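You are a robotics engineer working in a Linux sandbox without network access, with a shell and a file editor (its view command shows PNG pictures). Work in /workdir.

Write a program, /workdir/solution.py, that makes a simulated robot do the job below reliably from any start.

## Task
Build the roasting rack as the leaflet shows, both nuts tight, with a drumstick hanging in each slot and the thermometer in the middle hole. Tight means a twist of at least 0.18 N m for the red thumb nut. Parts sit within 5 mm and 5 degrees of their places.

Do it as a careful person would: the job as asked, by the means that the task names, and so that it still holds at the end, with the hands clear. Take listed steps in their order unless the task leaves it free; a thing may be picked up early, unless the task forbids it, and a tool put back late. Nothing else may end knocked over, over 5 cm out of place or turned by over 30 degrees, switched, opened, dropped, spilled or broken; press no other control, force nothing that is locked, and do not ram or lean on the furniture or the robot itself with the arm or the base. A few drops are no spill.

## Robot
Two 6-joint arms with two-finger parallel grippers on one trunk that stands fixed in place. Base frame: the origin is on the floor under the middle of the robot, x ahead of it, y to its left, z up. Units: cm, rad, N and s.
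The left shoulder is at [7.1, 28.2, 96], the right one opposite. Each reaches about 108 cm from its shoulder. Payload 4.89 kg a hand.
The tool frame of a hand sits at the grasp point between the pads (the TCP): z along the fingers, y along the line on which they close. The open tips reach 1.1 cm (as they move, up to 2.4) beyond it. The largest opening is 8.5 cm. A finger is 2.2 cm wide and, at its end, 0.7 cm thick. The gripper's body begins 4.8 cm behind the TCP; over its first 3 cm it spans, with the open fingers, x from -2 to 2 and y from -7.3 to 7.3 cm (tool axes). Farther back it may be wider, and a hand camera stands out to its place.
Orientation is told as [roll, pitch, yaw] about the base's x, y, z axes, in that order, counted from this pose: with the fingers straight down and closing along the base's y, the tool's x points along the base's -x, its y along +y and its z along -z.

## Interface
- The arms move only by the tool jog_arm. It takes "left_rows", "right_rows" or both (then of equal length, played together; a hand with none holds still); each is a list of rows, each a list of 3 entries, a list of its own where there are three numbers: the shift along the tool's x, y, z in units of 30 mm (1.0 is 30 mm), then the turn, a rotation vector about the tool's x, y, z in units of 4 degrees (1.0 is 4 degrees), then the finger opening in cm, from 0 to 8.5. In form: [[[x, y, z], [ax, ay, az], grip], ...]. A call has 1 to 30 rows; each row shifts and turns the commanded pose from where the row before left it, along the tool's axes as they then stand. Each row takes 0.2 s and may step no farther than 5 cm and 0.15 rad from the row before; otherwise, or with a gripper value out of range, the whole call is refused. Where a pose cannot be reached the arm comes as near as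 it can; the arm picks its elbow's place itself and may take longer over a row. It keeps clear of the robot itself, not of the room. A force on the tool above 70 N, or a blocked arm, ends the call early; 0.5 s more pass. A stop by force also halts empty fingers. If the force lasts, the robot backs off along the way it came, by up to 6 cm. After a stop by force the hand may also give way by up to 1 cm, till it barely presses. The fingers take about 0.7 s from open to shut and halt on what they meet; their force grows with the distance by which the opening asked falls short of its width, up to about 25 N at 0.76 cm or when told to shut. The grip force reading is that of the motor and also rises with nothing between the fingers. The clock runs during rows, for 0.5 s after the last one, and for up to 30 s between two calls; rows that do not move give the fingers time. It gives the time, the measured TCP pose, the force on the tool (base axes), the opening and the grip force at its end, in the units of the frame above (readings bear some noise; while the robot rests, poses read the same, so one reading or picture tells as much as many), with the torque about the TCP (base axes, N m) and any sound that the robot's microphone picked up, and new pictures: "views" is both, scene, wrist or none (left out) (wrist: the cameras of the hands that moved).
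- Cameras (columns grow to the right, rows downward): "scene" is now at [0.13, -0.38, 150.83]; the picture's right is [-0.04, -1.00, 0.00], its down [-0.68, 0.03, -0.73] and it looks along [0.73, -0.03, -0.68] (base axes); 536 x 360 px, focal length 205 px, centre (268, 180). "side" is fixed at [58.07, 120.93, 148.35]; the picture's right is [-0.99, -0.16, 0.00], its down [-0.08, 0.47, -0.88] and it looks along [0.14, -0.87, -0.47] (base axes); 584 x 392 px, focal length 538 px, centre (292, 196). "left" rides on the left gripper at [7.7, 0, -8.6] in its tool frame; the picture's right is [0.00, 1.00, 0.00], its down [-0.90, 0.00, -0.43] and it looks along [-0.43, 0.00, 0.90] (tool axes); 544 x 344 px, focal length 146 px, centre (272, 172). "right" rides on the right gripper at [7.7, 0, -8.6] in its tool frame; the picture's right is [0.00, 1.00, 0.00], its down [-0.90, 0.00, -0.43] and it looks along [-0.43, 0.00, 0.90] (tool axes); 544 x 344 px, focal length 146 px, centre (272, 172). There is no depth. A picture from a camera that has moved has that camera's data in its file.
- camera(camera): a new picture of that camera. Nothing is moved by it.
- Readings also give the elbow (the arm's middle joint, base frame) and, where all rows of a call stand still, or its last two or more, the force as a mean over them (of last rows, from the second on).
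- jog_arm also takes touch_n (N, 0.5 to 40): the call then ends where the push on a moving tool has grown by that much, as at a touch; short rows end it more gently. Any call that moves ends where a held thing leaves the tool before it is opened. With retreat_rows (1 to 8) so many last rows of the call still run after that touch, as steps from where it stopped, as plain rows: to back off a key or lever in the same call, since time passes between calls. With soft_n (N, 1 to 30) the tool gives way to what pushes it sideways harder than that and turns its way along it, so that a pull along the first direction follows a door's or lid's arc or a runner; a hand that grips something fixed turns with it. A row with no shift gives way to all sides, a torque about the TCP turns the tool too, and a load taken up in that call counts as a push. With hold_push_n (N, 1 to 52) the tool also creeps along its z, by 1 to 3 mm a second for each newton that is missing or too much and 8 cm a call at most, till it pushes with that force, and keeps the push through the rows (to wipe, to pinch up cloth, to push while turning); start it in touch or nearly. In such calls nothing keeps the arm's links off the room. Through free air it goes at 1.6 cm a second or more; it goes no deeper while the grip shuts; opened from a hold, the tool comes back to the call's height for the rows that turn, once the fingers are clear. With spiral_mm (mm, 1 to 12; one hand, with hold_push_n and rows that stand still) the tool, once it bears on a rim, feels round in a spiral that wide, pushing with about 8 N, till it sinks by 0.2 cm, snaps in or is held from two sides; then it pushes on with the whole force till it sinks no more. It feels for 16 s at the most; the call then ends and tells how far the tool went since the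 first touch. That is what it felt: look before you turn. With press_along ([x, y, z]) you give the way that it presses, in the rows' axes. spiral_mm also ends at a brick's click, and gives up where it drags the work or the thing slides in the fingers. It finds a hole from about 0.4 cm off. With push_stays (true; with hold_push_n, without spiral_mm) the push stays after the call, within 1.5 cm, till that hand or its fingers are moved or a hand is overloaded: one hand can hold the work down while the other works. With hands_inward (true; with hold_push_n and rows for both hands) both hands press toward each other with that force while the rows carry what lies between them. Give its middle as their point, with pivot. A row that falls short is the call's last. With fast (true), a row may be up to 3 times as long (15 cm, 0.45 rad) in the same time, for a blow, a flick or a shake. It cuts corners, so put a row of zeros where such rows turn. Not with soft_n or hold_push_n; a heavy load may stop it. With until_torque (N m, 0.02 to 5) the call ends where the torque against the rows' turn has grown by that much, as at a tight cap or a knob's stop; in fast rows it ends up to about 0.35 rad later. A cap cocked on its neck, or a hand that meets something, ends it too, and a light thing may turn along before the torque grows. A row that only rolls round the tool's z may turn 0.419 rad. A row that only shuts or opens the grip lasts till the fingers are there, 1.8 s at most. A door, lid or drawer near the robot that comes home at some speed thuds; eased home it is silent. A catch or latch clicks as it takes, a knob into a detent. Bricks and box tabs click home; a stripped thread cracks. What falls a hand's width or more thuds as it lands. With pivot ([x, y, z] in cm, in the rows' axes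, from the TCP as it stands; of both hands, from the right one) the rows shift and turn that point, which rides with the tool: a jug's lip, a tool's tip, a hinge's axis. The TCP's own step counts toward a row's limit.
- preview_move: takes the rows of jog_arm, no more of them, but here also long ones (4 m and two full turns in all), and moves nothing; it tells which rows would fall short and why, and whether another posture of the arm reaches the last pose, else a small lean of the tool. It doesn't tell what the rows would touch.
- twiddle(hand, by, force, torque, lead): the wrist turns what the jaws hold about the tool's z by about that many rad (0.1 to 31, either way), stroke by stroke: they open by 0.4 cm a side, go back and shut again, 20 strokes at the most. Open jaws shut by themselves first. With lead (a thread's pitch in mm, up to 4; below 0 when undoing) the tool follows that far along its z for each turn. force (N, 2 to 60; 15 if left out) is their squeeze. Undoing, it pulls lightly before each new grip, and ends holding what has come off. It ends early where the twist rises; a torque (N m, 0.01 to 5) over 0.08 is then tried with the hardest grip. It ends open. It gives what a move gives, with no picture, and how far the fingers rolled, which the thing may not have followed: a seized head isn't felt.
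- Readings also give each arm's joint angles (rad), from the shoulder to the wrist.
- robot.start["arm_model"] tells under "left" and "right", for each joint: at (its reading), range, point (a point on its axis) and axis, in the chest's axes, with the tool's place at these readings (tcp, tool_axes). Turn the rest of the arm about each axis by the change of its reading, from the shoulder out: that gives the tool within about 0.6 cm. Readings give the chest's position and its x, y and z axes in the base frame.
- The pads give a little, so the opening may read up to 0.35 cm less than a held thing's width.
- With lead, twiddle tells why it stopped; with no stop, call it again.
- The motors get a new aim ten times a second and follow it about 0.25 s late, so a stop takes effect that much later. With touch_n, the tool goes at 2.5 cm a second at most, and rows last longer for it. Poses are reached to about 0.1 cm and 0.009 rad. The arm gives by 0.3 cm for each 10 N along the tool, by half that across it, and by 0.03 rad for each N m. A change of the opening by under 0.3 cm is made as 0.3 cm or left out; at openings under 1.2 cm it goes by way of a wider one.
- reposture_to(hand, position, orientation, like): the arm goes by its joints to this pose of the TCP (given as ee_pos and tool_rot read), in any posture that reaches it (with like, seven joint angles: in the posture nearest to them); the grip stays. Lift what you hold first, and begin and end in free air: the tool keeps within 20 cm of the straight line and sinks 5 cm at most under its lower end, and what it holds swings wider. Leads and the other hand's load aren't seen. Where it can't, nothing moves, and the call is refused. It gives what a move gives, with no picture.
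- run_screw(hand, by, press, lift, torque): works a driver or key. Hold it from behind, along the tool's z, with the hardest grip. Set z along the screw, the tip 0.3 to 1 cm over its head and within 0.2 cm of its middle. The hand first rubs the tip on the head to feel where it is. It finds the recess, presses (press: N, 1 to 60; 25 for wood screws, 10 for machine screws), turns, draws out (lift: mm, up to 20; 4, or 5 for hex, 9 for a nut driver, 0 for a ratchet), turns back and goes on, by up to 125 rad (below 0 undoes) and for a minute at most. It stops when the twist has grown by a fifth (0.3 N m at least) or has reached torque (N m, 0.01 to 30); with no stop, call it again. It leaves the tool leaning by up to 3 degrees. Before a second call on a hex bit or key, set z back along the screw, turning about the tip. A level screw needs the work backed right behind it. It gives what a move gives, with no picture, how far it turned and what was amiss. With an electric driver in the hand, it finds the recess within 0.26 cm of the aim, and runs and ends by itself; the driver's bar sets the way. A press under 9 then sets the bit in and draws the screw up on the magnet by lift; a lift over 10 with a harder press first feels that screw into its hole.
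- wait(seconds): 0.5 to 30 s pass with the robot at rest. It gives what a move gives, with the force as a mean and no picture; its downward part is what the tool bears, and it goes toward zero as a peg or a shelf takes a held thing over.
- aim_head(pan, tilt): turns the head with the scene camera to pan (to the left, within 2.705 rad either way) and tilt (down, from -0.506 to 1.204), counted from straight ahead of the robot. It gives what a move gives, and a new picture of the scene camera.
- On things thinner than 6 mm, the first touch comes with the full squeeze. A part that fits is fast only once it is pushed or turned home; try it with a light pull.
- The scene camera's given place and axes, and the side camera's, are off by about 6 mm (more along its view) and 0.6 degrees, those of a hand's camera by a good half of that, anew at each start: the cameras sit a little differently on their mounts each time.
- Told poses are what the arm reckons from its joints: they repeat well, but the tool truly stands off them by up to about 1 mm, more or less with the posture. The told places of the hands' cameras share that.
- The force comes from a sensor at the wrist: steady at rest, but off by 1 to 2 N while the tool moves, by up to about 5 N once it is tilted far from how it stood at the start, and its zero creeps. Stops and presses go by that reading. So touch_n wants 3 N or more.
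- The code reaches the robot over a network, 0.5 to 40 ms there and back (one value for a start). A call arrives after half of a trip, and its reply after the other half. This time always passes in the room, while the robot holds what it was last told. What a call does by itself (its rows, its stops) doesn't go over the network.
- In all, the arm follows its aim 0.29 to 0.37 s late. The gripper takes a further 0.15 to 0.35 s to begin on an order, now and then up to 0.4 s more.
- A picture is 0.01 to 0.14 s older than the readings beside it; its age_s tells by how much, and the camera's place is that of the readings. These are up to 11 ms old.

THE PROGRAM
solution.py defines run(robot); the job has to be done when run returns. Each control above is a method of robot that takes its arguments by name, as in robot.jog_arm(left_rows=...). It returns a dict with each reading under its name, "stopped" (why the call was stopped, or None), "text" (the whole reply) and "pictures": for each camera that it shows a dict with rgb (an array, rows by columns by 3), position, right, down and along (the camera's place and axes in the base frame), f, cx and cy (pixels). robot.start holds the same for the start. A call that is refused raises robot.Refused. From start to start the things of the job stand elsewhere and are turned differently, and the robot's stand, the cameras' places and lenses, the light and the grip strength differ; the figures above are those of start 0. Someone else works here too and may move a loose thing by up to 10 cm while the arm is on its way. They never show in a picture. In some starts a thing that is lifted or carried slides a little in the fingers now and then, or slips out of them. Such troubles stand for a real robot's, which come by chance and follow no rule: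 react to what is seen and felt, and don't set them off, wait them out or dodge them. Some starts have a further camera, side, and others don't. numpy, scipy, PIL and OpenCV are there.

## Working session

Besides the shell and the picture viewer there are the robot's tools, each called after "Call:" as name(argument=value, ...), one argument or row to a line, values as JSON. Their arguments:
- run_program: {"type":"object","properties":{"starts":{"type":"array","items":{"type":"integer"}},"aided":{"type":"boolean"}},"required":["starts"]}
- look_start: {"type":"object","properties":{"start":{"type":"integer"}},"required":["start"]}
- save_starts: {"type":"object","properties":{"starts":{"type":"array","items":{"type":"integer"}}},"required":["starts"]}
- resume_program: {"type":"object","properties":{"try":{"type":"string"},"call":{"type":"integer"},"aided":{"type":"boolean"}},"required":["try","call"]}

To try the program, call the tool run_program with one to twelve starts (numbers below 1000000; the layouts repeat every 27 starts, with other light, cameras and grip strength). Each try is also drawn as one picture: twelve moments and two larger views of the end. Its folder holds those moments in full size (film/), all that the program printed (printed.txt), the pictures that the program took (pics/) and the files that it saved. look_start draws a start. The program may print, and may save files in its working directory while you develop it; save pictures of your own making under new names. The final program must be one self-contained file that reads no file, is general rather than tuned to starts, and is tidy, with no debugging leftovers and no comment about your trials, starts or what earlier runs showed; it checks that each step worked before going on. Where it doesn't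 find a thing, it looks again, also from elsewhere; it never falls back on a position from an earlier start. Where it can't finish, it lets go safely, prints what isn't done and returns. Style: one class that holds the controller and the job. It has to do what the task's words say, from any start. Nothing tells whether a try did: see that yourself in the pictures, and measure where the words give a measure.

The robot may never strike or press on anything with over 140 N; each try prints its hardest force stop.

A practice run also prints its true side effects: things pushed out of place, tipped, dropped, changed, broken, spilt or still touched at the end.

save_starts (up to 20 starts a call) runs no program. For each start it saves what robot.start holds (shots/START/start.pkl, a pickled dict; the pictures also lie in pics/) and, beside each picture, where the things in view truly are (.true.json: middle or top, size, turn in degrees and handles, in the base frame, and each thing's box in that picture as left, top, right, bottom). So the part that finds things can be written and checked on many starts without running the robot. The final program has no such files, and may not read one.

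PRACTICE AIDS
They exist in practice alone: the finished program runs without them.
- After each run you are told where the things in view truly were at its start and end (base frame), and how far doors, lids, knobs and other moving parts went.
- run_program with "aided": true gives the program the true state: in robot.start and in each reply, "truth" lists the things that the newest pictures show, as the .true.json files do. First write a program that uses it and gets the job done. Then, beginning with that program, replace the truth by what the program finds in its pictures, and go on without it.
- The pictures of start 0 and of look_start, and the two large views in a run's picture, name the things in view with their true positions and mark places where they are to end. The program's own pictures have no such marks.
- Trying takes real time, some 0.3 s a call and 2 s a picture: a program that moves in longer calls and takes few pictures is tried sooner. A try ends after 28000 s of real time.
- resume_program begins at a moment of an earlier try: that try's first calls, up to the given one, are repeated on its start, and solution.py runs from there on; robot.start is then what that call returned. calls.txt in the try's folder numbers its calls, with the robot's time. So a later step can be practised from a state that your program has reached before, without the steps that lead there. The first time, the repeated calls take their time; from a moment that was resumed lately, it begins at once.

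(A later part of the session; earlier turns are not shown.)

```bash
cd /workdir; sed -n 1,450p src/f_job.py
```

```text
class RackBuilder:
    """The controller of both arms, and the job.

    A step that goes wrong raises RuntimeError and is tried anew; LookupError, where no way on is found, ends the job.
    """

    def __init__(self, robot):
        self.robot = robot
        self.reading = robot.start
        self.opening = {hand: 8.5 for hand in SIDE}
        self.mount = {hand: frame() for hand in SIDE}
        self.held = {hand: None for hand in SIDE}
        self.hop = 0.13 * X
        self.things, self.survey = [], []
        self.pan, self.board = thing("pan", "pan", frame()), None

    # Readings and plain moves

    def call(self, control, **arguments):
        """Runs a control of the robot and tells why it was stopped, if it was."""
        try:
            self.reading = getattr(self.robot, control)(**arguments)
        except self.robot.Refused as refusal:
            raise RuntimeError(f"{control} was refused: {refusal}") from refusal
        for hand, part in self.held.items():
            if part:
                part.pose = self.tool(hand) @ part.grip
        return self.reading["stopped"]

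    def tool(self, hand):
        axes = Rotation.from_euler("xyz", self.reading[hand + "_tool_rot"]).as_matrix() @ DOWNWARD
        return frame(self.reading[hand + "_ee_pos"], axes)

    def gap(self, hand):
        return self.reading[hand + "_finger_gap"]

    def jog(self, hand, poses, **options):
        """Runs the tool through the poses; tells whether something stopped it."""
        for first in range(0, len(poses), 30):
            way = [self.tool(hand), *poses[first:first + 30]]
            if norm(at(way[1]) - at(way[0])) > 4.9 or norm(swing(way[0], way[1])) > 0.148:
                return True
            rows = [[(at(inv(a), at(b)) / 3).tolist(), (np.degrees(swing(a, b)) / 4).tolist(), self.opening[hand]]
                    for a, b in zip(way, way[1:])]
            stopped = self.call("jog_arm", **{hand + "_rows": rows}, **options)
            self.check_hold(hand)
            if stopped:
                return True
        return False

    def move(self, hand, goal, step=1.0, within=0.6):
        """A straight move through free air."""
        for _ in range(4):
            stopped = self.jog(hand, straight(hand, self.tool(hand), goal, step))
            miss = apart(self.tool(hand), goal)
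            if miss < within:
                return
            if stopped and norm(self.reading[hand + "_wrist_force"]) > 15:
                break
        if miss > 1.0:
            raise RuntimeError(f"the {hand} arm was held up")

    def feel(self, hand, goal, force, step=0.3):
        """A straight move that ends at a touch; tells whether there was one."""
        return self.jog(hand, between(self.tool(hand), goal, step, 0.05), touch_n=force)

    def set_jaws(self, hand, opening):
        self.opening[hand] = float(np.clip(opening, 0, 8.5))
        if self.jog(hand, [self.tool(hand)]):
            self.jog(hand, [self.tool(hand)])
        for _ in range(4):
            before = self.gap(hand)
            self.call("wait", seconds=0.5)
            if abs(self.gap(hand) - before) < 0.05:
                return

    def heft(self, hand):
        """The load on the tool, as a mean over a few small lifts, since each move leaves the reading a little off."""
        start, loads = self.tool(hand), []
        for height in (0.4, 0.55, 0.7):
            self.jog(hand, between(self.tool(hand), shifted(start, height * Z), 0.05, 0.1))
            self.call("wait", seconds=1.0)
            loads.append(-self.reading[hand + "_wrist_force"][2])
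        return np.mean(loads)

    def is_empty(self, hand):
        return self.gap(hand) < 0.3 or self.reading[hand + "_grasp_force"] < 0.6

    def check_hold(self, hand):
        """Raises if the held part is gone; the soft grip on a drumstick may read as none, so a look decides."""
        part = self.held[hand]
        if not part or not self.is_empty(hand):
            return
        if part.kind != "drumstick" or not has_colour(part, [self.look(hand)], self.solids(part), 0.8):
            self.held[hand], part.grip, part.lost = None, None, True
            raise RuntimeError(f"the {part.name} slipped out of the fingers")

    # Keeping clear

    def solids(self, *but):
        return np.vstack([box((0, 0, 0))] + [placed(SOLIDS[t.kind], t.pose) for t in self.things
                                             if t not in but and not t.lost])

    def arm_solids(self, hand):
        pose = self.tool(hand)[None]
        return as_solids(np.vstack([carried(hand_balls(self.gap(hand)), pose)[0], posture(hand, pose)[2][0]]))

    def room(self, hand, poses, gap, *but, load=None, other_arm=True):
        """For each pose of the tool, the least clearance of arm and load; -9 where it is out of reach."""
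        spare, roll, arm = posture(hand, poses)
        room = np.full(len(poses), -9.0)
        able = (spare > 0.1) & (np.abs(roll) < ROLL_LIMIT)
        if able.any():
            balls = hand_balls(gap)
            if load:
                balls = np.vstack([balls, as_balls(placed(SOLIDS[load.kind], load.grip))])
            balls = np.concatenate([carried(balls, poses[able]), arm[able]], 1)
            room[able] = clearance(balls, self.solids(load, *but))
            if other_arm:
                between_arms = clearance(balls, self.arm_solids(OTHER[hand])) - ARM_MARGIN + MARGIN
                room[able] = np.minimum(room[able], between_arms)
        return room

    def route(self, hand, goal, margin=MARGIN):
        """Poses that lead to the goal by clear, straight legs, or None."""
        ends, gap, load = np.array([self.tool(hand), goal]), self.opening[hand], self.held[hand]
        at_ends = self.room(hand, ends, gap, load=load)
        if at_ends[1] < -0.4:
            return None
        stops = [shifted(end, shift) for end in ends
                 for shift in ((0, 0, 5), (0, 0, 12), (0, 0, 22), (-7, 0, 1), (-14, 0, 4), (-10, 0, 14), (-20, 0, 20))]
        stops += [backed(end, 9) for end in ends] + [PARK[hand]]
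        stops += [frame((x, y * SIDE[hand], 112), aim(25)) for x, y in ((60, 15), (72, 35))]
        stops = np.concatenate([ends, np.array(stops)[self.room(hand, np.array(stops), gap, load=load) > 1]])

        def is_clear(a, b):
            poses = straight(hand, stops[a], stops[b], 2.0)
            needed = [min(room - 0.3, 0.6 * room) + 0.05 * margin * np.array([apart(pose, end) for pose in poses])
                      for room, end in zip(at_ends, ends)]
            return np.all(self.room(hand, poses, gap, load=load) >= np.minimum(margin, np.minimum(*needed)))

        lengths = np.array([[8 + apart(a, b) for b in stops] for a in stops])
        cleared = set()
        while True:
            before = dijkstra(lengths, indices=0, return_predecessors=True)[1]
            if before[1] < 0:
                return None
            path = [1]
            while path[0]:
                path.insert(0, before[path[0]])
            for leg in zip(path, path[1:]):
                if leg not in cleared and not is_clear(*leg):
                    lengths[leg] = np.inf
                    break
                cleared.add(leg)
            else:
                return stops[path[1:]]

    def go(self, hand, goal, within=0.6):
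        """Takes the tool to the goal round all that is known; the other arm makes way if it has to."""
        other = OTHER[hand]
        legs = self.route(hand, goal)
        if legs is None and not self.held[other] and apart(self.tool(other), PARK[other]) > 3:
            self.follow(other, self.route(other, PARK[other], 1.5), 1.0)
            legs = self.route(hand, goal)
        self.follow(hand, self.route(hand, goal, 0.8) if legs is None else legs, within)

    def follow(self, hand, legs, within):
        if legs is None:
            raise RuntimeError(f"the {hand} arm has no clear way")
        for count, leg in enumerate(legs, 1):
            for _ in range(3 if self.holds_post(hand) else 0):
                if not self.jog(hand, straight(hand, self.tool(hand), leg, 1.0), touch_n=5):
                    break
                if self.make_up_slide(hand):
                    raise RuntimeError("the post slid down in the fingers and touched something")
            self.move(hand, leg, 2.0 if self.held[hand] else 3.5, within if count == len(legs) else 1.0)

    def park(self, hand):
        if apart(self.tool(hand), PARK[hand]) > 3:
            self.go(hand, PARK[hand], 1.0)

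    # Looking

    def look(self, camera):
        self.call("wait", seconds=0.5)
        picture = self.robot.camera(camera=camera)["pictures"][camera]
        axes = Rotation.from_matrix(np.column_stack([picture[k] for k in ("right", "down", "along")])).as_matrix()
        view = Record(rgb=cv2.GaussianBlur(picture["rgb"].astype(np.float32) / 255, (0, 0), 0.6), slopes={},
                      f=picture["f"], centre=np.array([picture["cx"], picture["cy"]]) - 0.5,
                      pose=frame(picture["position"], axes) @ self.mount.get(camera, frame()),
                      free=np.zeros(picture["rgb"].shape[:2], np.float32),
                      other_arm=np.vstack([self.arm_solids(hand) for hand in SIDE if hand != camera]))
        view.free[3:-3, 3:-3] = 1
        if camera in SIDE:
            mask_fingers(view, self.tool(camera), self.gap(camera))
        return view

    def look_from(self, hand, poses):
        """Views from those of the poses that the hand can get to."""
        views = []
        for pose in poses:
            if self.room(hand, pose[None], self.opening[hand], other_arm=False)[0] > MARGIN:
                self.go(hand, pose, 1.0)
                views.append(self.look(hand))
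        return views

    def measure(self, views, *wanted, least=SEEN):
        """Fits things, each given with its play, to the views; tells whether all of them show."""
        for item, play in wanted:
            item.play, item.blockers = play, self.solids(item)
            if item.grip is not None:
                item.hinge = inv(item.grip)
            else:
                item.hinge = inv(item.pose) @ frame(middle_of(item))
        before = [item.pose for item, _ in wanted]
        fit([item for item, _ in wanted], views)
        for (item, _), pose in zip(wanted, before):
            if item.support < least:
                item.pose = pose
        for hand, part in self.held.items():
            if part:
                part.grip = inv(self.tool(hand)) @ part.pose
        return all(item.support >= least for item, _ in wanted)

    def search(self, kind, views, poses, spots, *but, play=RESTING, span=3.0, count=1, earlier=()):
        """The best showing things of a kind that lie as one of the poses does, near one of the spots.

        What showed in the earlier views as well does not count.
        """
        step = min(span / 7, 0.4)
        shifts = grid((-span, span, step), (-span, span, step), 0)
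        shape, blockers, hits, tried, found = OUTLINES[kind], self.solids(*but), [], [], []
        for spot, pose in itertools.product(spots, poses):
            now, then = (rate(nearest(some, spot), shape, shifted(pose, spot), shifts, blockers=blockers)
                         for some in (views, earlier))
            best = (now - then).argmax()
            hits.append((now[best] - then[best], shifted(pose, spot + shifts[best])))
        for _, pose in sorted(hits, key=lambda hit: -hit[0]):
            if len(tried) < 6 + 3 * count and all(apart(pose, other) > 3 for other in tried):
                if kind not in KINDS or is_plausible(thing(kind, kind, pose), views, blockers):
                    item = fitted(kind, pose, nearest(views, at(pose)), play, blockers)
                    item.support -= rate(nearest(earlier, at(pose)), shape, item.pose, blockers=blockers)[0]
                    tried.append(pose)
                    found.append(item)
        chosen = []
        for item in sorted(found, key=lambda item: -item.support):
            taken = any(norm(middle_of(item) - middle_of(other)) < (12 if kind == "tray" else 2.4) for other in chosen)
            if item.support >= SEEN and not taken and len(chosen) < count:
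                item.name = f"{kind} {len(chosen) + 1}" if count > 1 else kind
                chosen.append(item)
        return chosen

    def surfaces(self):
        """Spots, in the board's axes, all over what a part may lie on: board, table and fitted rail."""
        on_table = grid((-BOARD[0] - 3, BOARD[0] + 6, 6), (-BOARD[1] - 10, BOARD[1] + 10, 6), -BOARD_THICKNESS)
        spots = [grid((-15, 15, 6), (-42, 42, 6), 0), on_table[(np.abs(on_table[:, :2]) > BOARD).any(1)]]
        spots += [at(inv(self.board.pose) @ rail.pose, grid(0, (-18, 18, 6), 0))
                  for rail in self.parts("rail") if rail.seated]
        return np.vstack(spots)

    def search_board(self, kind, views, poses, spots=None, **options):
        """A search at the given spots of the board, or all over and around it."""
        spots = at(self.board.pose, self.surfaces() if spots is None else spots)
        spots = spots[np.min([norm(spots - at(view.pose), axis=1) for view in views], 0) < 48]
        if kind in KINDS and KINDS[kind].hue:
            points = spots[:, None] + grid((-3, 3, 1), (-3, 3, 1), (0, 2, 1))
            votes = sum(coloured(view, project(view, points)[0], KINDS[kind].hue)[0].astype(int) for view in views)
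            spots = spots[votes.max(1, initial=0) >= min(len(views), 2)]
        poses = [frame(axes=self.board.pose[:3, :3]) @ pose for pose in poses]
        return self.search(kind, views, poses, spots, **options)

    def search_fallen(self, kind, views):
        """Parts that may lie on anything: single views give hints, and all of them tell height and slope."""
        how, found = KINDS[kind], []
        earlier = [] if how.hue else self.survey
        for view in views:
            alike = sorted(earlier, key=lambda other: apart(other.pose, view.pose))[:1]
            for hint in self.search_board(kind, [view], how.fallen, count=2, earlier=alike):
                middle = middle_of(hint)
                sight = (at(view.pose) - middle) / (at(view.pose) - middle)[2]
                poses = [frame(axes=turn(np.cross(sight, hint.pose[:3, 2]), slope)) @ shifted(hint.pose, -middle)
                         for slope in range(-24, 25, 8)]
                spots = middle + np.arange(-1.5, 5, 0.75)[:, None] * sight
                found += self.search(kind, views, poses, spots, play=LOOSE, span=1.5, earlier=earlier)
        return found

    # Taking stock

    def locate_pan(self, views, spots, yaws, step):
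        """Searches for the pan round the spots, in height as well; tells whether it shows."""
        shifts, hits = step * grid((-4, 4, 1), (-4, 4, 1), (-7, 7, 1.4)), []
        for spot, yaw in itertools.product(spots, yaws):
            pose = frame(spot, turn(Z, yaw) @ self.pan.pose[:3, :3])
            rates = rate(views, pan_outline, pose, shifts, 2.0)
            hits.append((rates.max(), shifted(pose, shifts[rates.argmax()])))
        pans = [thing("pan", "pan", pose) for _, pose in sorted(hits, key=lambda hit: -hit[0])[:4]]
        for pan in pans:
            pan.play = (3, 3, 3, 0, 0, 8)
            fit([pan], views, (4, 4, 3, 3, 2, 2, 1.4, 1.4))
        best = max(pans, key=lambda pan: pan.support)
        if best.support > 0.3:
            self.pan = best
        return best.support > 0.3

    def find_pan(self):
        views = []
        for ahead, inward, tilt in ((0, 0, 0), (12, 15, 15), (0, 15, 35)):
            for hand, side in SIDE.items():
                self.move(hand, frame(at(PARK[hand]) + (ahead, -side * inward, 0), aim(tilt)), 3.5, 1.0)
            views += [self.look(camera) for camera in ("left", "right", "scene")]
            if self.locate_pan(views, grid((66, 105, 13), (-26, 26, 13), 80), (-8, 0, 8), 1.5):
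                return
        raise LookupError("the pan was not found")

    def overview(self, hand, back=0.0):
        """Views of one half of the board from above, with the camera turned all ways."""
        side = SIDE[hand]
        spots = ((-14, 34, 24, 20, 0), (-3, 45, 21, 5, 0), (-2, 30, 21, 0, 0), (-8, 24, 21, 0, -90),
                 (-10, 8, 21, 0, 0), (-8, 14, 21, 0, 90), (0, 20, 22, 30, 150))
        views = self.look_from(hand, [frame(at(self.pan.pose, (x - back, side * y, z)), aim(tilt, 0, side * spin))
                                      for x, y, z, tilt, spin in spots])
        self.park(hand)
        return views

    def calibrate(self, hand, views):
        """Fits the place of a hand's camera, and the pan's, to views of the pan; tells whether they agree."""
        if not self.locate_pan(views, [at(self.pan.pose)], (-2, 0, 2), 0.7):
            return False
        self.pan.play, mount = (1, 1, 1, 0, 0, 2), frame()
        for self.pan.shape in (pan_outline, sockets_outline):
            mount = mount @ fit([self.pan], views, (4, 4, 3, 3, 2, 2, 1.4, 1, 1, 0.7, 0.7), MOUNT)
        if self.pan.support < 0.45 or apart(mount, frame()) > 1.7:
            return False
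        self.mount[hand] = mount
        return True

    def take_stock(self):
        """Finds the whole kit, and where the hands' cameras truly sit."""
        self.find_pan()
        for hand in SIDE:
            for back in (0, 3, 6):
                own = self.overview(hand, back)
                if self.calibrate(hand, own):
                    break
            else:
                raise LookupError(f"the {hand} camera does not make out the pan")
            self.survey += own
        self.find_kit(self.survey)
        for nut in self.parts("nut"):
            if not self.identify(nut):
                self.find_again(nut)

    def find_kit(self, views):
        self.measure(views, (self.pan, (1, 1, 1, 0, 0, 2)))
        level = self.pan.pose @ frame(BOARD_LEVEL * Z)
        boards = self.search("board", views, [frame(axes=level[:3, :3])], [at(level)], play=LEVEL, span=8)
        if not boards:
            raise LookupError("the board was not found")
        self.board = boards[0]
        self.things += [self.board, thing("stands", "stands", self.board.pose), self.pan]
        self.things += [thing(hand + " socket", "socket", self.pan.pose @ frame(side * POST_SPAN * Y))
                        for hand, side in SIDE.items()]
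        for item in self.things[2:]:
            item.seated = True
        self.things += self.search_board("tray", views, [frame()], play=LEVEL, count=2)
        for kind, count in KIT:
            self.find_parts(kind, count, views)

    def find_parts(self, kind, count, views):
        how = KINDS[kind]
        parts = self.search_board(kind, views, how.stowed, how.stands, count=count)
        if len(parts) < count:
            views = views + self.overview("left", 6) + self.overview("right", 6)
            parts = self.search_board(kind, views, how.stowed, how.stands, count=count)
        if len(parts) < count:
            parts = self.search_board(kind, views, how.stowed + how.fallen, play=LOOSE, count=count)
        if len(parts) < count:
            raise LookupError(f"{len(parts)} of {count} {kind}s were found")
        self.things += parts

    def parts(self, kind):
        return [item for item in self.things if item.kind == kind]

    def watch(self, hand, points, part, across):
        """Brings a hand's camera to where it sees the points of a part well, and across the given directions."""
        middle = np.mean(points, 0)
        ways = grid((-5, 55, 20), (-90, 90, 15), (16, 36, 4), (-35, 35, 35))
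        poses = np.array([self.tool(hand)] + [sighting(middle, aim(tilt, heading), distance, right)
                                              for tilt, heading, distance, right in ways])
        poses = poses[self.room(hand, poses, self.opening[hand]) > MARGIN + 0.1]
        solids, costs = np.vstack([self.solids(part), self.arm_solids(OTHER[hand])]), []
        for pose in poses:
            camera = pose @ CAMERA
            sight, seen = middle - at(camera), at(inv(camera), points)
            framed = (np.abs(seen[:, 0]) < 1.5 * seen[:, 2]) & (np.abs(seen[:, 1] / seen[:, 2] + 0.42) < 0.6)
            alike = max([(unit(sight) @ unit(direction)) ** 2 for direction in across], default=0)
            missed = np.mean(hidden(at(camera), points, solids) | ~framed)
            costs.append(norm(sight) / 6 + 5 * alike + 2 * abs(unit(sight)[2] + 0.5) + 10 * missed
                         + apart(pose, self.tool(hand)) / 40)
        for k in np.argsort(costs)[:8]:
            legs = self.route(hand, poses[k])
            if legs is not None:
                return self.follow(hand, legs, 1.0)
        raise RuntimeError(f"the {hand} hand has no place to watch from")

    def look_round(self, part):
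        """Views of a part from three sides, close by."""
        hand, views = "left" if part.pose[1, 3] > 0 else "right", []
        self.park(OTHER[hand])
        for _ in range(3):
            with contextlib.suppress(RuntimeError):
                self.watch(hand, middle_of(part) + np.vstack([np.eye(3), -np.eye(3)[:2]]), part,
                           [middle_of(part) - at(view.pose) for view in views])
            views.append(self.look(hand))
        return views

    def identify(self, part):
        """Makes out from close by which way round a loose part lies; tells whether it shows."""
        how, part.lost = KINDS[part.kind], False
        views, blockers = self.look_round(part), self.solids(part)
        reverse = part.pose @ frame(how.middle, turn(Y, 180)) @ frame(-how.middle)
        guesses = [(pose, TURNED, 0.04) for pose in how.stowed + how.fallen]
        merits = []
        for pose, play, bonus in guesses + [(part.pose, LOOSE, 0), (reverse, LOOSE, 0)]:
            guess = fitted(part.kind, shifted(pose, middle_of(part) - at(pose, how.middle)), views, play, blockers)
            guess = fitted(part.kind, guess.pose, views, play, blockers)
            if part.kind == "nut":
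                bonus += filling(views, guess) + shading(views, guess.pose)
            merits.append((guess.support + 0.03 * (lean(pose) < 1) + bonus, guess))
        best = max(merits, key=lambda merit: merit[0])[1]
        part.pose, part.support = best.pose, best.support
        part.lost = best.support < how.seen or not is_plausible(part, views, blockers)
        return not part.lost

    def find_again(self, part):
        """Looks for a part that is not where it was: first on that side of the board, then all over."""
        how, views, was, part.lost = KINDS[part.kind], [], at(part.pose), True
        for back, hand in itertools.product((0, 8), sorted(SIDE, key=lambda h: SIDE[h] * (at(self.pan.pose) - was)[1])):
            views = views[-7:] + self.overview(hand, back)
            found = self.search_board(part.kind, views, how.stowed, how.stands)
            if not any(guess.support > 0.5 for guess in found):
                found += self.search_fallen(part.kind, views)
            for guess in sorted(found, key=lambda guess: -guess.support)[:2]:
                part.pose = guess.pose
                if self.identify(part):
                    if part.kind == "post" and lean(part.pose) > 30:
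                        part.pose = toppled_from(part.pose, was)
```

```bash
cd /workdir; sed -n 450,900p src/f_job.py
```

```text
                        part.pose = toppled_from(part.pose, was)
                    return
        raise LookupError(f"the {part.name} was not found again")

    # Taking and leaving

    def easiest(self, hand, part, poses, grasp, gap, entry, back):
        """The easiest way to have this grasp on a part at one of the poses, which it enters or leaves by entry."""
        poses = variants(part.kind, poses)
        tools = poses @ grasp
        outside = tools.copy()
        outside[:, :3, 3] += entry
        stages = tools, outside, backed(tools, back)
        room = np.min([self.room(hand, stage, gap, part, other_arm=False) for stage in stages], 0)
        spare, roll = np.min([posture(hand, stage)[0] for stage in stages], 0), posture(hand, tools)[1]
        leans, slope = np.array([lean(pose) for pose in poses]), np.abs(tools[:, 1, 2])
        cost = (np.interp(room, (-0.4, 0, 0.15, 1.5), (20, 3, 1.35, 0)) + np.maximum(2 - spare, 0) / 2
                + 0.2 * np.abs(roll) + 2 * slope + leans / 5)
        if part.kind == "drumstick":
            cost += 20 * np.maximum(ASKEW - slope, 0) * (leans > 60)
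        cost += 1.5 * hidden(at(poses[0], KINDS[part.kind].middle), (stages[2] @ CAMERA)[:, :3, 3], self.solids(part))
        cost += sum(norm(tools - way.tool, axis=(1, 2)) < 1 for way in part.tried if way.hand == hand)
        if self.held[hand]:
            cost += np.array([apart(tool, self.tool(hand)) for tool in outside]) / 10
        cost[room < -0.4] = np.inf
        best = cost.argmin()
        return Record(cost=cost[best] - leans.min() / 5, hand=hand, tool=tools[best], pose=poses[best])

    def ways(self, part, poses, gap, entry, back=6.5, relays=True):
        """The easiest way for each hand and grasp."""
        how, ways = KINDS[part.kind], []
        for (rank, grasp), hand in itertools.product(enumerate(how.grasps + how.relays * relays), SIDE):
            way = self.easiest(hand, part, poses, grasp, gap, entry, back)
            way.cost += 0.25 * min(rank, 6)
            ways.append(way)
        return ways

    def resting_places(self, part):
        """Poses on the board with free room round them, the nearest first."""
        if part.kind == "rail":
            return [self.board.pose @ frame(RAIL_REST)]
        spots = grid((-BOARD[0] + 3.5, BOARD[0] - 3, 2.5), (-36, 36, 4), 0)
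        poses = np.array([self.board.pose @ shifted(rest, spot) for spot in spots for rest in KINDS[part.kind].rests])
        poses = poses[clearance(carried(as_balls(SOLIDS[part.kind]), poses), self.solids(part, self.board)) > 2.5]
        return sorted(poses, key=lambda pose: norm(at(pose) - at(part.pose)) + lean(pose))

    def options(self, part, seat, regrasps):
        """The ways to take a part for a seat, each with its whole cost and the stop where it gets a new grasp."""
        how = KINDS[part.kind]
        onward = [way.cost for way in self.ways(part, seat.poses(), how.release, seat.entry, 2.4, relays=False)]
        onward = np.r_[onward, np.full(len(SIDE) * len(how.relays), np.inf)]
        stops = [None] * len(onward)
        rests = self.resting_places(part) if regrasps else []
        at_rests = np.array([[way.cost for way in self.ways(part, [rest], how.opening, how.lift * Z)]
                             for rest in rests])
        for _ in range(regrasps if rests else 0):
            detours = 3 + norm(np.array(rests)[:, :3, 3] - at(part.pose), axis=1) / 20
            via = at_rests + ((at_rests + onward).min(1) + detours)[:, None]
            for k in np.flatnonzero(via.min(0) < onward):
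                onward[k], stops[k] = via[:, k].min(), rests[via[:, k].argmin()]
        same_side = np.sign(seat.final()[1, 3] - self.pan.pose[1, 3]) * part.pose[1, 3] / 30
        return [Record(cost=take.cost + cost - same_side, part=part, take=take, stop=stop)
                for take, cost, stop in zip(self.ways(part, [part.pose], how.opening, how.lift * Z), onward, stops)]

    def plan(self, seat):
        """Which part to take for a seat, and how; one that lies in the way there comes first."""
        loose = [part for part in self.parts(seat.kind) if not part.seated]
        in_the_way = [part for part in loose if norm(at(part.pose) - at(seat.final())) < 6]
        for parts, (regrasps, affordable) in itertools.product((in_the_way, loose), ((0, 7), (3, np.inf))):
            options = [option for part in parts for option in self.options(part, seat, regrasps)
                       if option.cost < affordable]
            if options:
                return min(options, key=lambda option: option.cost)
        for part in loose:
            part.lost = True
        raise RuntimeError(f"no {seat.kind} can be taken to its place")

    def fetch(self, seat):
        """Takes up a part for a seat, and tells with which hand."""
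        for _ in range(10):
            for part in self.parts(seat.kind):
                if part.lost:
                    self.find_again(part)
            plan = self.plan(seat)
            plan.part.tried.append(plan.take)
            if self.take(plan.take.hand, plan.part, inv(plan.part.pose) @ plan.take.tool):
                if plan.stop is None:
                    return plan.take.hand
                self.put_down(plan.take.hand, plan.stop)
        raise LookupError(f"no {seat.kind} could be taken")

    def take(self, hand, part, grasp):
        """Looks twice on the way in, then grips and lifts; tells False if the part was not where expected."""
        how = KINDS[part.kind]
        self.opening[hand] = how.opening
        for distance, allowed in ((6.5, 1.5), (3.5, 0.4)):
            before = middle_of(part)
            self.go(hand, backed(part.pose @ grasp, distance), 0.3)
            view, standing = self.look(hand), part.kind in ("post", "thermometer") and lean(part.pose) < 10
            if not hidden(at(view.pose), before[None], self.solids(part))[0]:
                shows = self.measure([view], (part, STANDING if standing else RESTING), least=how.seen)
                part.lost = not (shows and (part.support > 0.45 or is_plausible(part, [view], self.solids(part))))
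            if part.lost or norm(middle_of(part) - before) > allowed:
                return False
        goal = part.pose @ grasp
        self.move(hand, backed(goal, 3), within=0.3)
        self.feel(hand, goal, 5, 0.5)
        if apart(self.tool(hand), goal) < 0.7:
            self.close_on(hand, part)
        if self.is_empty(hand) or abs(self.gap(hand) - how.width) > 0.7:
            self.set_jaws(hand, how.opening)
            self.move(hand, backed(self.tool(hand), 4))
            part.lost = True
            return False
        miss = at(inv(self.tool(hand)), at(goal)) * (1, 0, 1)
        spin = min(variants(part.kind, [frame()]), key=lambda spin: abs((grasp[:3, 1] @ spin[:3, 1]) - 1))
        self.held[hand], part.grip, part.tried = part, frame(miss) @ inv(grasp) @ spin, []
        self.move(hand, shifted(self.tool(hand), how.lift * Z), 0.7)
        self.make_up_slide(hand)
        return True

    def holds_post(self, hand):
        """Whether the hand holds a post upright."""
        part = self.held[hand]
        return part is not None and part.kind == "post" and lean(part.pose) < 30

    def make_up_slide(self, hand, *cameras):
        """Lifts a held post by as much as it has slid down in the fingers; tells whether it had.

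        Its foot is where the edges of its sides end.
        """
        post, heights, slid = self.held[hand], np.arange(5, -7, -0.2), False
        for _ in range(4 if self.holds_post(hand) else 0):
            views = [self.look(camera) for camera in (hand, *cameras)]
            rates = rate(views, shaft_outline, post.pose, heights[:, None] * post.pose[:3, 2])
            foot = heights[np.cumsum(rates - 0.35).argmax()]
            if abs(foot) < 0.9 or not 9.8 < at(inv(post.grip))[2] - foot < 18:
                break
            post.grip, slid = post.grip @ frame(foot * Z), True
            self.move(hand, shifted(self.tool(hand), max(-foot, 0) * Z), 0.7)
        return slid

    def close_on(self, hand, part):
        """Shuts the jaws: fully on a rigid part, and just firmly enough on a drumstick, by a short last stroke."""
        if part.kind != "drumstick":
            return self.set_jaws(hand, 0)
        opening = SOFT_GRIP
        for _ in range(3):
            for slack in (0.7, 0.32, 0):
                self.set_jaws(hand, opening + slack)
            force = self.reading[hand + "_grasp_force"]
            if 2.6 < force < 7 or (force < 7 and opening == LEAST_GRIP):
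                return
            opening = max(opening + np.clip((force - 4.4) / 35, -0.06, 0.06), LEAST_GRIP)

    def release(self, hand, part):
        self.held[hand], part.grip = None, None
        self.set_jaws(hand, KINDS[part.kind].release)
        self.move(hand, backed(self.tool(hand), 5))

    def tool_for(self, hand, poses, entry):
        """The pose of the tool that has the held part at one of these poses."""
        part = self.held[hand]
        way = self.easiest(hand, part, poses, inv(part.grip), KINDS[part.kind].release, entry, 2.4)
        if way.cost == np.inf:
            raise RuntimeError(f"the {part.name} cannot be brought to its place as it is held")
        return way.tool

    def put_down(self, hand, rest):
        part = self.held[hand]
        goal = self.tool_for(hand, [rest], 3 * Z)
        self.go(hand, shifted(goal, 2 * Z), 0.3)
        self.feel(hand, shifted(goal, -0.5 * Z), 4, 0.15)
        self.release(hand, part)
        part.pose = matched(part, rest)

    # Fitting a part to its seat

    def move_rack(self, motion):
        for item in self.things:
            if item.seated:
                item.pose = motion @ item.pose

    def across_posts(self):
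        """The pose of a rail that lies on the posts."""
        tops = [at(post.pose, (POST_SHOULDER + RAIL_THICKNESS) * Z) for post in self.parts("post")]
        right, left = sorted(tops, key=lambda top: top[1])
        return frame((left + right) / 2, turn(Z, np.degrees(np.arctan2(right[0] - left[0], left[1] - right[1]))))

    def track_rack(self, views, *but):
        """Follows the rack, which may slide on the board, by its rail."""
        rail = self.parts("rail")[0]
        rail.pose = self.across_posts()
        rail.pose[2, 3] = self.pan.pose[2, 3] + RAIL_LEVEL
        poses = [frame(axes=turn(Z, a) @ rail.pose[:3, :3]) for a in np.arange(-2, 2.1, 0.5)]
        for found in self.search("rail", views, poses, [at(rail.pose)], rail, *but, play=LEVEL, span=1.0):
            self.move_rack(found.pose @ inv(rail.pose))

    def find_rack(self):
        """Looks for the rack afresh, by its pan, in case it has been moved far."""
        views = self.overview("left") + self.overview("right")
        poses = [frame(axes=turn(Z, a) @ self.pan.pose[:3, :3]) for a in range(-15, 16, 3)]
        spots = at(self.pan.pose) + grid((-9, 9, 6), (-9, 9, 6), 0)
        for found in self.search("pan", views, poses, spots, self.pan, *self.parts("socket"), play=LEVEL):
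            if apart(found.pose, self.pan.pose) > 0.8:
                self.move_rack(found.pose @ inv(self.pan.pose))

    def observe(self, cameras, part, play, supports):
        """Measures a part together with the things that are to bear it; tells whether all of them show."""
        views = [self.look(camera) for camera in cameras]
        if self.parts("rail")[0].seated:
            self.track_rack(views, part)
        if part.kind == "drumstick" and part.grip is not None:
            pivoted = [part.pose @ inv(part.grip) @ frame(axes=turn(Y, a)) @ part.grip for a in range(-24, 25, 4)]
            part.pose = max(pivoted, key=lambda pose: rate(views, part.shape, pose)[0])
        return self.measure(views, (part, play), *((item, BUILT[item.kind]) for item in supports),
                            least=SEEN if part.grip is None else KINDS[part.kind].seen_held)

    def align(self, hand, seat):
        """Brings the held part just before its seat, while the cameras see the two together.

        Returns the pose of the tool that has it seated.
        """
        part = self.held[hand]
        self.go(hand, shifted(self.tool_for(hand, seat.poses(), seat.entry), seat.entry + seat.standoff), 0.3)
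        self.bring_watcher(hand, part, seat, Y if part.kind == "drumstick" else None)
        self.make_up_slide(hand, OTHER[hand])
        for attempt in range(4):
            supports = [] if attempt and part.kind == "rail" else seat.supports
            if not self.observe(self.cameras(hand, seat), part, KINDS[part.kind].in_hand, supports):
                raise RuntimeError(f"the {part.name} or its place does not show")
            goal = self.tool_for(hand, seat.poses(), seat.entry)
            if attempt and apart(self.tool(hand), shifted(goal, seat.entry)) < 0.4:
                break
            self.move(hand, shifted(goal, seat.entry), 0.7, 0.3)
        return goal

    def cameras(self, hand, seat):
        return [hand, OTHER[hand]] if len(seat.points()) else [hand]

    def bring_watcher(self, hand, part, seat, across=None):
        """Has the other hand watch a seat across a direction, else across the working hand's sight."""
        if OTHER[hand] in self.cameras(hand, seat):
            self.opening[OTHER[hand]] = 2.0
            sight = seat.points()[0] - at(self.tool(hand) @ CAMERA)
            self.watch(OTHER[hand], seat.points(), part, [sight if across is None else across])

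    def hops(self):
        """Offsets at which to try a hole: its measured place first, then ever farther round about it."""
        for count in range(6):
            self.hop = turn(Z, 137) @ self.hop
            yield np.sqrt(count) * self.hop

    def push_home(self, hand, seat, goal):
        """Lowers the held part till it bears, and lets it go; short of its seat, it hops and tries again."""
        part = self.held[hand]
        force, slack = {"post": (10, 1.8), "rail": (6, 0.35), "thermometer": (4, 3.5)}[part.kind]
        for hop in self.hops():
            self.move(hand, shifted(goal, hop + seat.entry - 0.2 * Z), 0.5, 0.3)
            self.feel(hand, shifted(goal, hop - 0.3 * Z), force, 0.15)
            if self.tool(hand)[2, 3] - goal[2, 3] < slack:
                return self.release(hand, part)
        self.move(hand, shifted(goal, seat.entry), 0.5)
        raise RuntimeError(f"the {part.name} did not go in")

    def start_nut(self, hand, seat, goal):
        self.park(OTHER[hand])
        for hop in self.hops():
            self.move(hand, shifted(goal, hop + seat.entry - 0.2 * Z), 0.5, 0.3)
            if self.start_thread(hand, shifted(goal, hop)):
                return
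            self.move(hand, shifted(self.tool(hand), 0.4 * Z), 0.3)
        raise RuntimeError(f"the {self.held[hand].name} did not catch its thread")

    def start_thread(self, hand, goal):
        """Sets the nut on its stud and turns it on; if it has caught, it then lifts the post and the rail's end."""
        nut = self.held[hand]
        free = self.heft(hand)
        self.feel(hand, shifted(goal, -0.8 * Z), 4, 0.1)
        forth = min(ROLL_LIMIT - 0.3 - posture(hand, self.tool(hand)[None])[1][0], 3.5)
        back = min(forth - 2.5, 0)
        rolls = np.r_[np.arange(0, back, -0.14), np.arange(back, forth, 0.14)]
        self.jog(hand, [nut.pose @ frame(axes=turn(Z, -np.degrees(r))) @ inv(nut.grip) for r in rolls], hold_push_n=4)
        down = self.tool(hand)
        if self.heft(hand) - free < 1.0:
            return False
        self.move(hand, down, 0.1, 0.1)
        return True

    def tighten(self, hand, nut, seat):
        """Runs a nut down its thread, till it lies on the rail and stands the torque."""
        self.held[hand], nut.grip, rolled = None, None, 0
        for _ in range(7):
            stopped = self.call("twiddle", hand=hand, by=31, force=15, torque=TIGHT, lead=1.0) or ""
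            rolled += self.reading["fingers rolled"]
            if "torque asked" in stopped or "nothing" in stopped:
                break
        nut.pose, nut.seated, nut.lost = seat.final(), "torque asked" in stopped, "torque asked" not in stopped
        self.set_jaws(hand, KINDS["nut"].release)
        self.move(hand, shifted(self.tool(hand), 3 * Z))
        if nut.seated and rolled < 15:
            raise LookupError(f"the {nut.name} jams before it is down")
        self.track_rack([self.look(hand)], nut)

    def hang(self, hand, seat, goal):
        """Slides a drumstick into its slot; it may pivot in the soft grip, so a look tells if it went in."""
        drumstick = self.held[hand]
        for count, aside in enumerate(np.outer((0, 0.22, -0.22), Y)):
            goal = self.align(hand, seat) if count else goal
            self.move(hand, shifted(goal, aside + seat.entry), 0.5, 0.3)
            self.feel(hand, shifted(goal, aside + Z + 0.2 * X), 5, 0.3)
            self.observe(SIDE, drumstick, KINDS["drumstick"].in_hand, [])
            if at(inv(seat.final()) @ drumstick.pose, KNUCKLE[0][0] * Z)[0] > -0.9:
                self.feel(hand, shifted(goal, aside - 0.2 * Z), 3, 0.12)
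                return self.release(hand, drumstick)
            self.move(hand, shifted(goal, seat.entry), 0.5)
        raise RuntimeError(f"the {drumstick.name} did not go into its slot")

    def nudge(self, hand, drumstick, seat):
        """Pushes a hanging drumstick by its knuckle, with shut fingers, to the end of its slot."""
        axes = self.tool(hand)[:3, :3]
        edge = finger_reach(0) * axes[:, 2] + 1.1 * axes[:, 0]
        self.set_jaws(hand, 0)
        for _ in range(3):
            goal = frame(at(seat.final(), (-1.2, 0, KNUCKLE[0][0] + 0.35)) - edge, axes)
            self.go(hand, shifted(goal, -3.5 * X), 0.3)
            self.feel(hand, goal, 3, 0.25)
            self.move(hand, shifted(goal, -3.5 * X), 0.7)
            if self.inspect(hand, drumstick, seat) or drumstick.lost:
                return
        print(f"Not quite home: {seat.name} hangs short of the slot's end.")
        drumstick.seated = True

    def inspect(self, hand, part, seat):
        """Looks whether the part which was just let go sits in its place."""
        part.pose, part.lost = matched(part, seat.final()), False
        with contextlib.suppress(RuntimeError):
            self.bring_watcher(hand, part, seat)
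        if not self.observe(self.cameras(hand, seat), part, LET_GO, []):
            part.lost = not self.measure(self.look_round(part), (part, LET_GO))
        final = seat.final()
        miss = at(inv(final), middle_of(part)) - KINDS[part.kind].middle
        if not part.lost and norm(miss) < 0.6 and lean(inv(final) @ part.pose) < 6:
            part.pose, part.seated = shifted(part.pose, -miss[2] * Z), True
        return part.seated

    def place(self, hand, seat):
        """Fits the held part and checks it; one that slips out at its seat may have dropped into it."""
        part = self.held[hand]
        try:
            seat.fit(hand, seat, self.align(hand, seat))
        except RuntimeError:
            if not part.lost or part.kind == "nut" or norm(at(part.pose) - at(seat.final())) > 10:
                raise
            self.release(hand, part)
        seat.check(hand, part, seat)
        if not part.seated:
            raise RuntimeError(f"the {part.name} does not sit in its place")

    def install(self, seat):
        """Gets a part into a seat, going at it anew when something goes wrong."""
        for attempt in range(7):
            try:
                if attempt in (2, 4):
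                    self.empty_hands()
                    self.find_rack()
                holding = [hand for hand in SIDE if self.held[hand]]
                return self.place(holding[0] if holding else self.fetch(seat), seat)
            except RuntimeError as trouble:
                print(f"Trouble with {seat.name}: {trouble}.")
        raise RuntimeError(f"{seat.name} failed again and again")

    def empty_hands(self):
        """Puts what a hand holds down on the board, at the nearest place that it can get to."""
        for hand, part in self.held.items():
            for height, rest in itertools.product((0, 2), self.resting_places(part) if part else []):
                with contextlib.suppress(RuntimeError):
                    if self.held[hand]:
                        self.put_down(hand, shifted(rest, height * Z))
                        part.lost = True

    def stand_clear(self):
        self.empty_hands()
        for hand in SIDE:
            with contextlib.suppress(RuntimeError):
                self.park(hand)

    # The job

    def seats(self):
        """The places to fill, in the leaflet's order.

        Each tells the part's final pose, the poses to bring it to, the way back out from there,
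        the points that have to be seen, the things that bear it, and the steps that fit and check it.
        """
        pan, rail = self.pan, self.parts("rail")[0]

        def seat(name, kind, base, supports, entry, standoff, points, poses=(frame(),), final=frame(),
                 fit=self.push_home, check=self.inspect):
            return Record(name=name, kind=kind, supports=supports, entry=entry, standoff=standoff, fit=fit,
                          check=check, points=lambda: at(base(), points),
                          poses=lambda: [base() @ pose for pose in poses], final=lambda: base() @ final)

        def on(item, point):
            return lambda: frame(at(item.pose, point), levelled(pan.pose)[:3, :3])

        def leaning(*angles):
            return [frame(axes=turn(Y, angle)) for angle in angles]

        for socket in self.parts("socket")[::-1]:
            yield seat("the post in the " + socket.name, "post", on(socket, -SOCKET_DEPTH * Z), [socket],
                       entry=3.9 * Z, standoff=2.6 * Z, points=(3.3 * Z, 4.0 * Z, 6.5 * Z))
        yield seat("the rail", "rail", self.across_posts, self.parts("post"),
                   entry=1.7 * Z, standoff=0.5 * Z - 6 * X, points=np.zeros((0, 3)))
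        for hand, side in reversed(SIDE.items()):
            yield seat(f"the {hand} nut", "nut", on(rail, (0, side * POST_SPAN, STUD)), [rail],
                       entry=0.8 * Z, standoff=0.8 * Z, points=(0.2 * Z, 2.4 * Z), poses=leaning(0, -1.5, -3, -4.5),
                       final=frame(-STUD * Z), fit=self.start_nut, check=self.tighten)
        neck = frame(-KNUCKLE[0][0] * Z)
        for slot in (2, 1, 0, 3, 4, 5):
            yield seat(f"the drumstick in slot {slot + 1}", "drumstick", on(rail, (SLOT_END - 0.62, SLOTS[slot], 0)),
                       [rail], entry=Z - 4 * X, standoff=-X, points=(0.2 * Z, -3 * X + 1.3 * Z),
                       poses=[pose @ neck for pose in leaning(*range(0, 16, 3))], final=neck,
                       fit=self.hang, check=self.nudge)
        yield seat("the thermometer", "thermometer", on(rail, PROBE_HOLE), [rail],
                   entry=7.4 * Z, standoff=1.2 * Z, points=(0.2 * Z, 1.2 * Z))

    def build(self):
        undone, seats = ["the whole rack"], []
        try:
            self.take_stock()
            seats = self.seats()
            for seat in seats:
                undone = [seat.name]
                self.install(seat)
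            print("The rack is built.")
        except (RuntimeError, LookupError) as trouble:
            print(f"Stopped, as {trouble}. Not done: {', '.join(undone + [seat.name for seat in seats])}.")
        self.stand_clear()


def run(robot):
    RackBuilder(robot).build()
```

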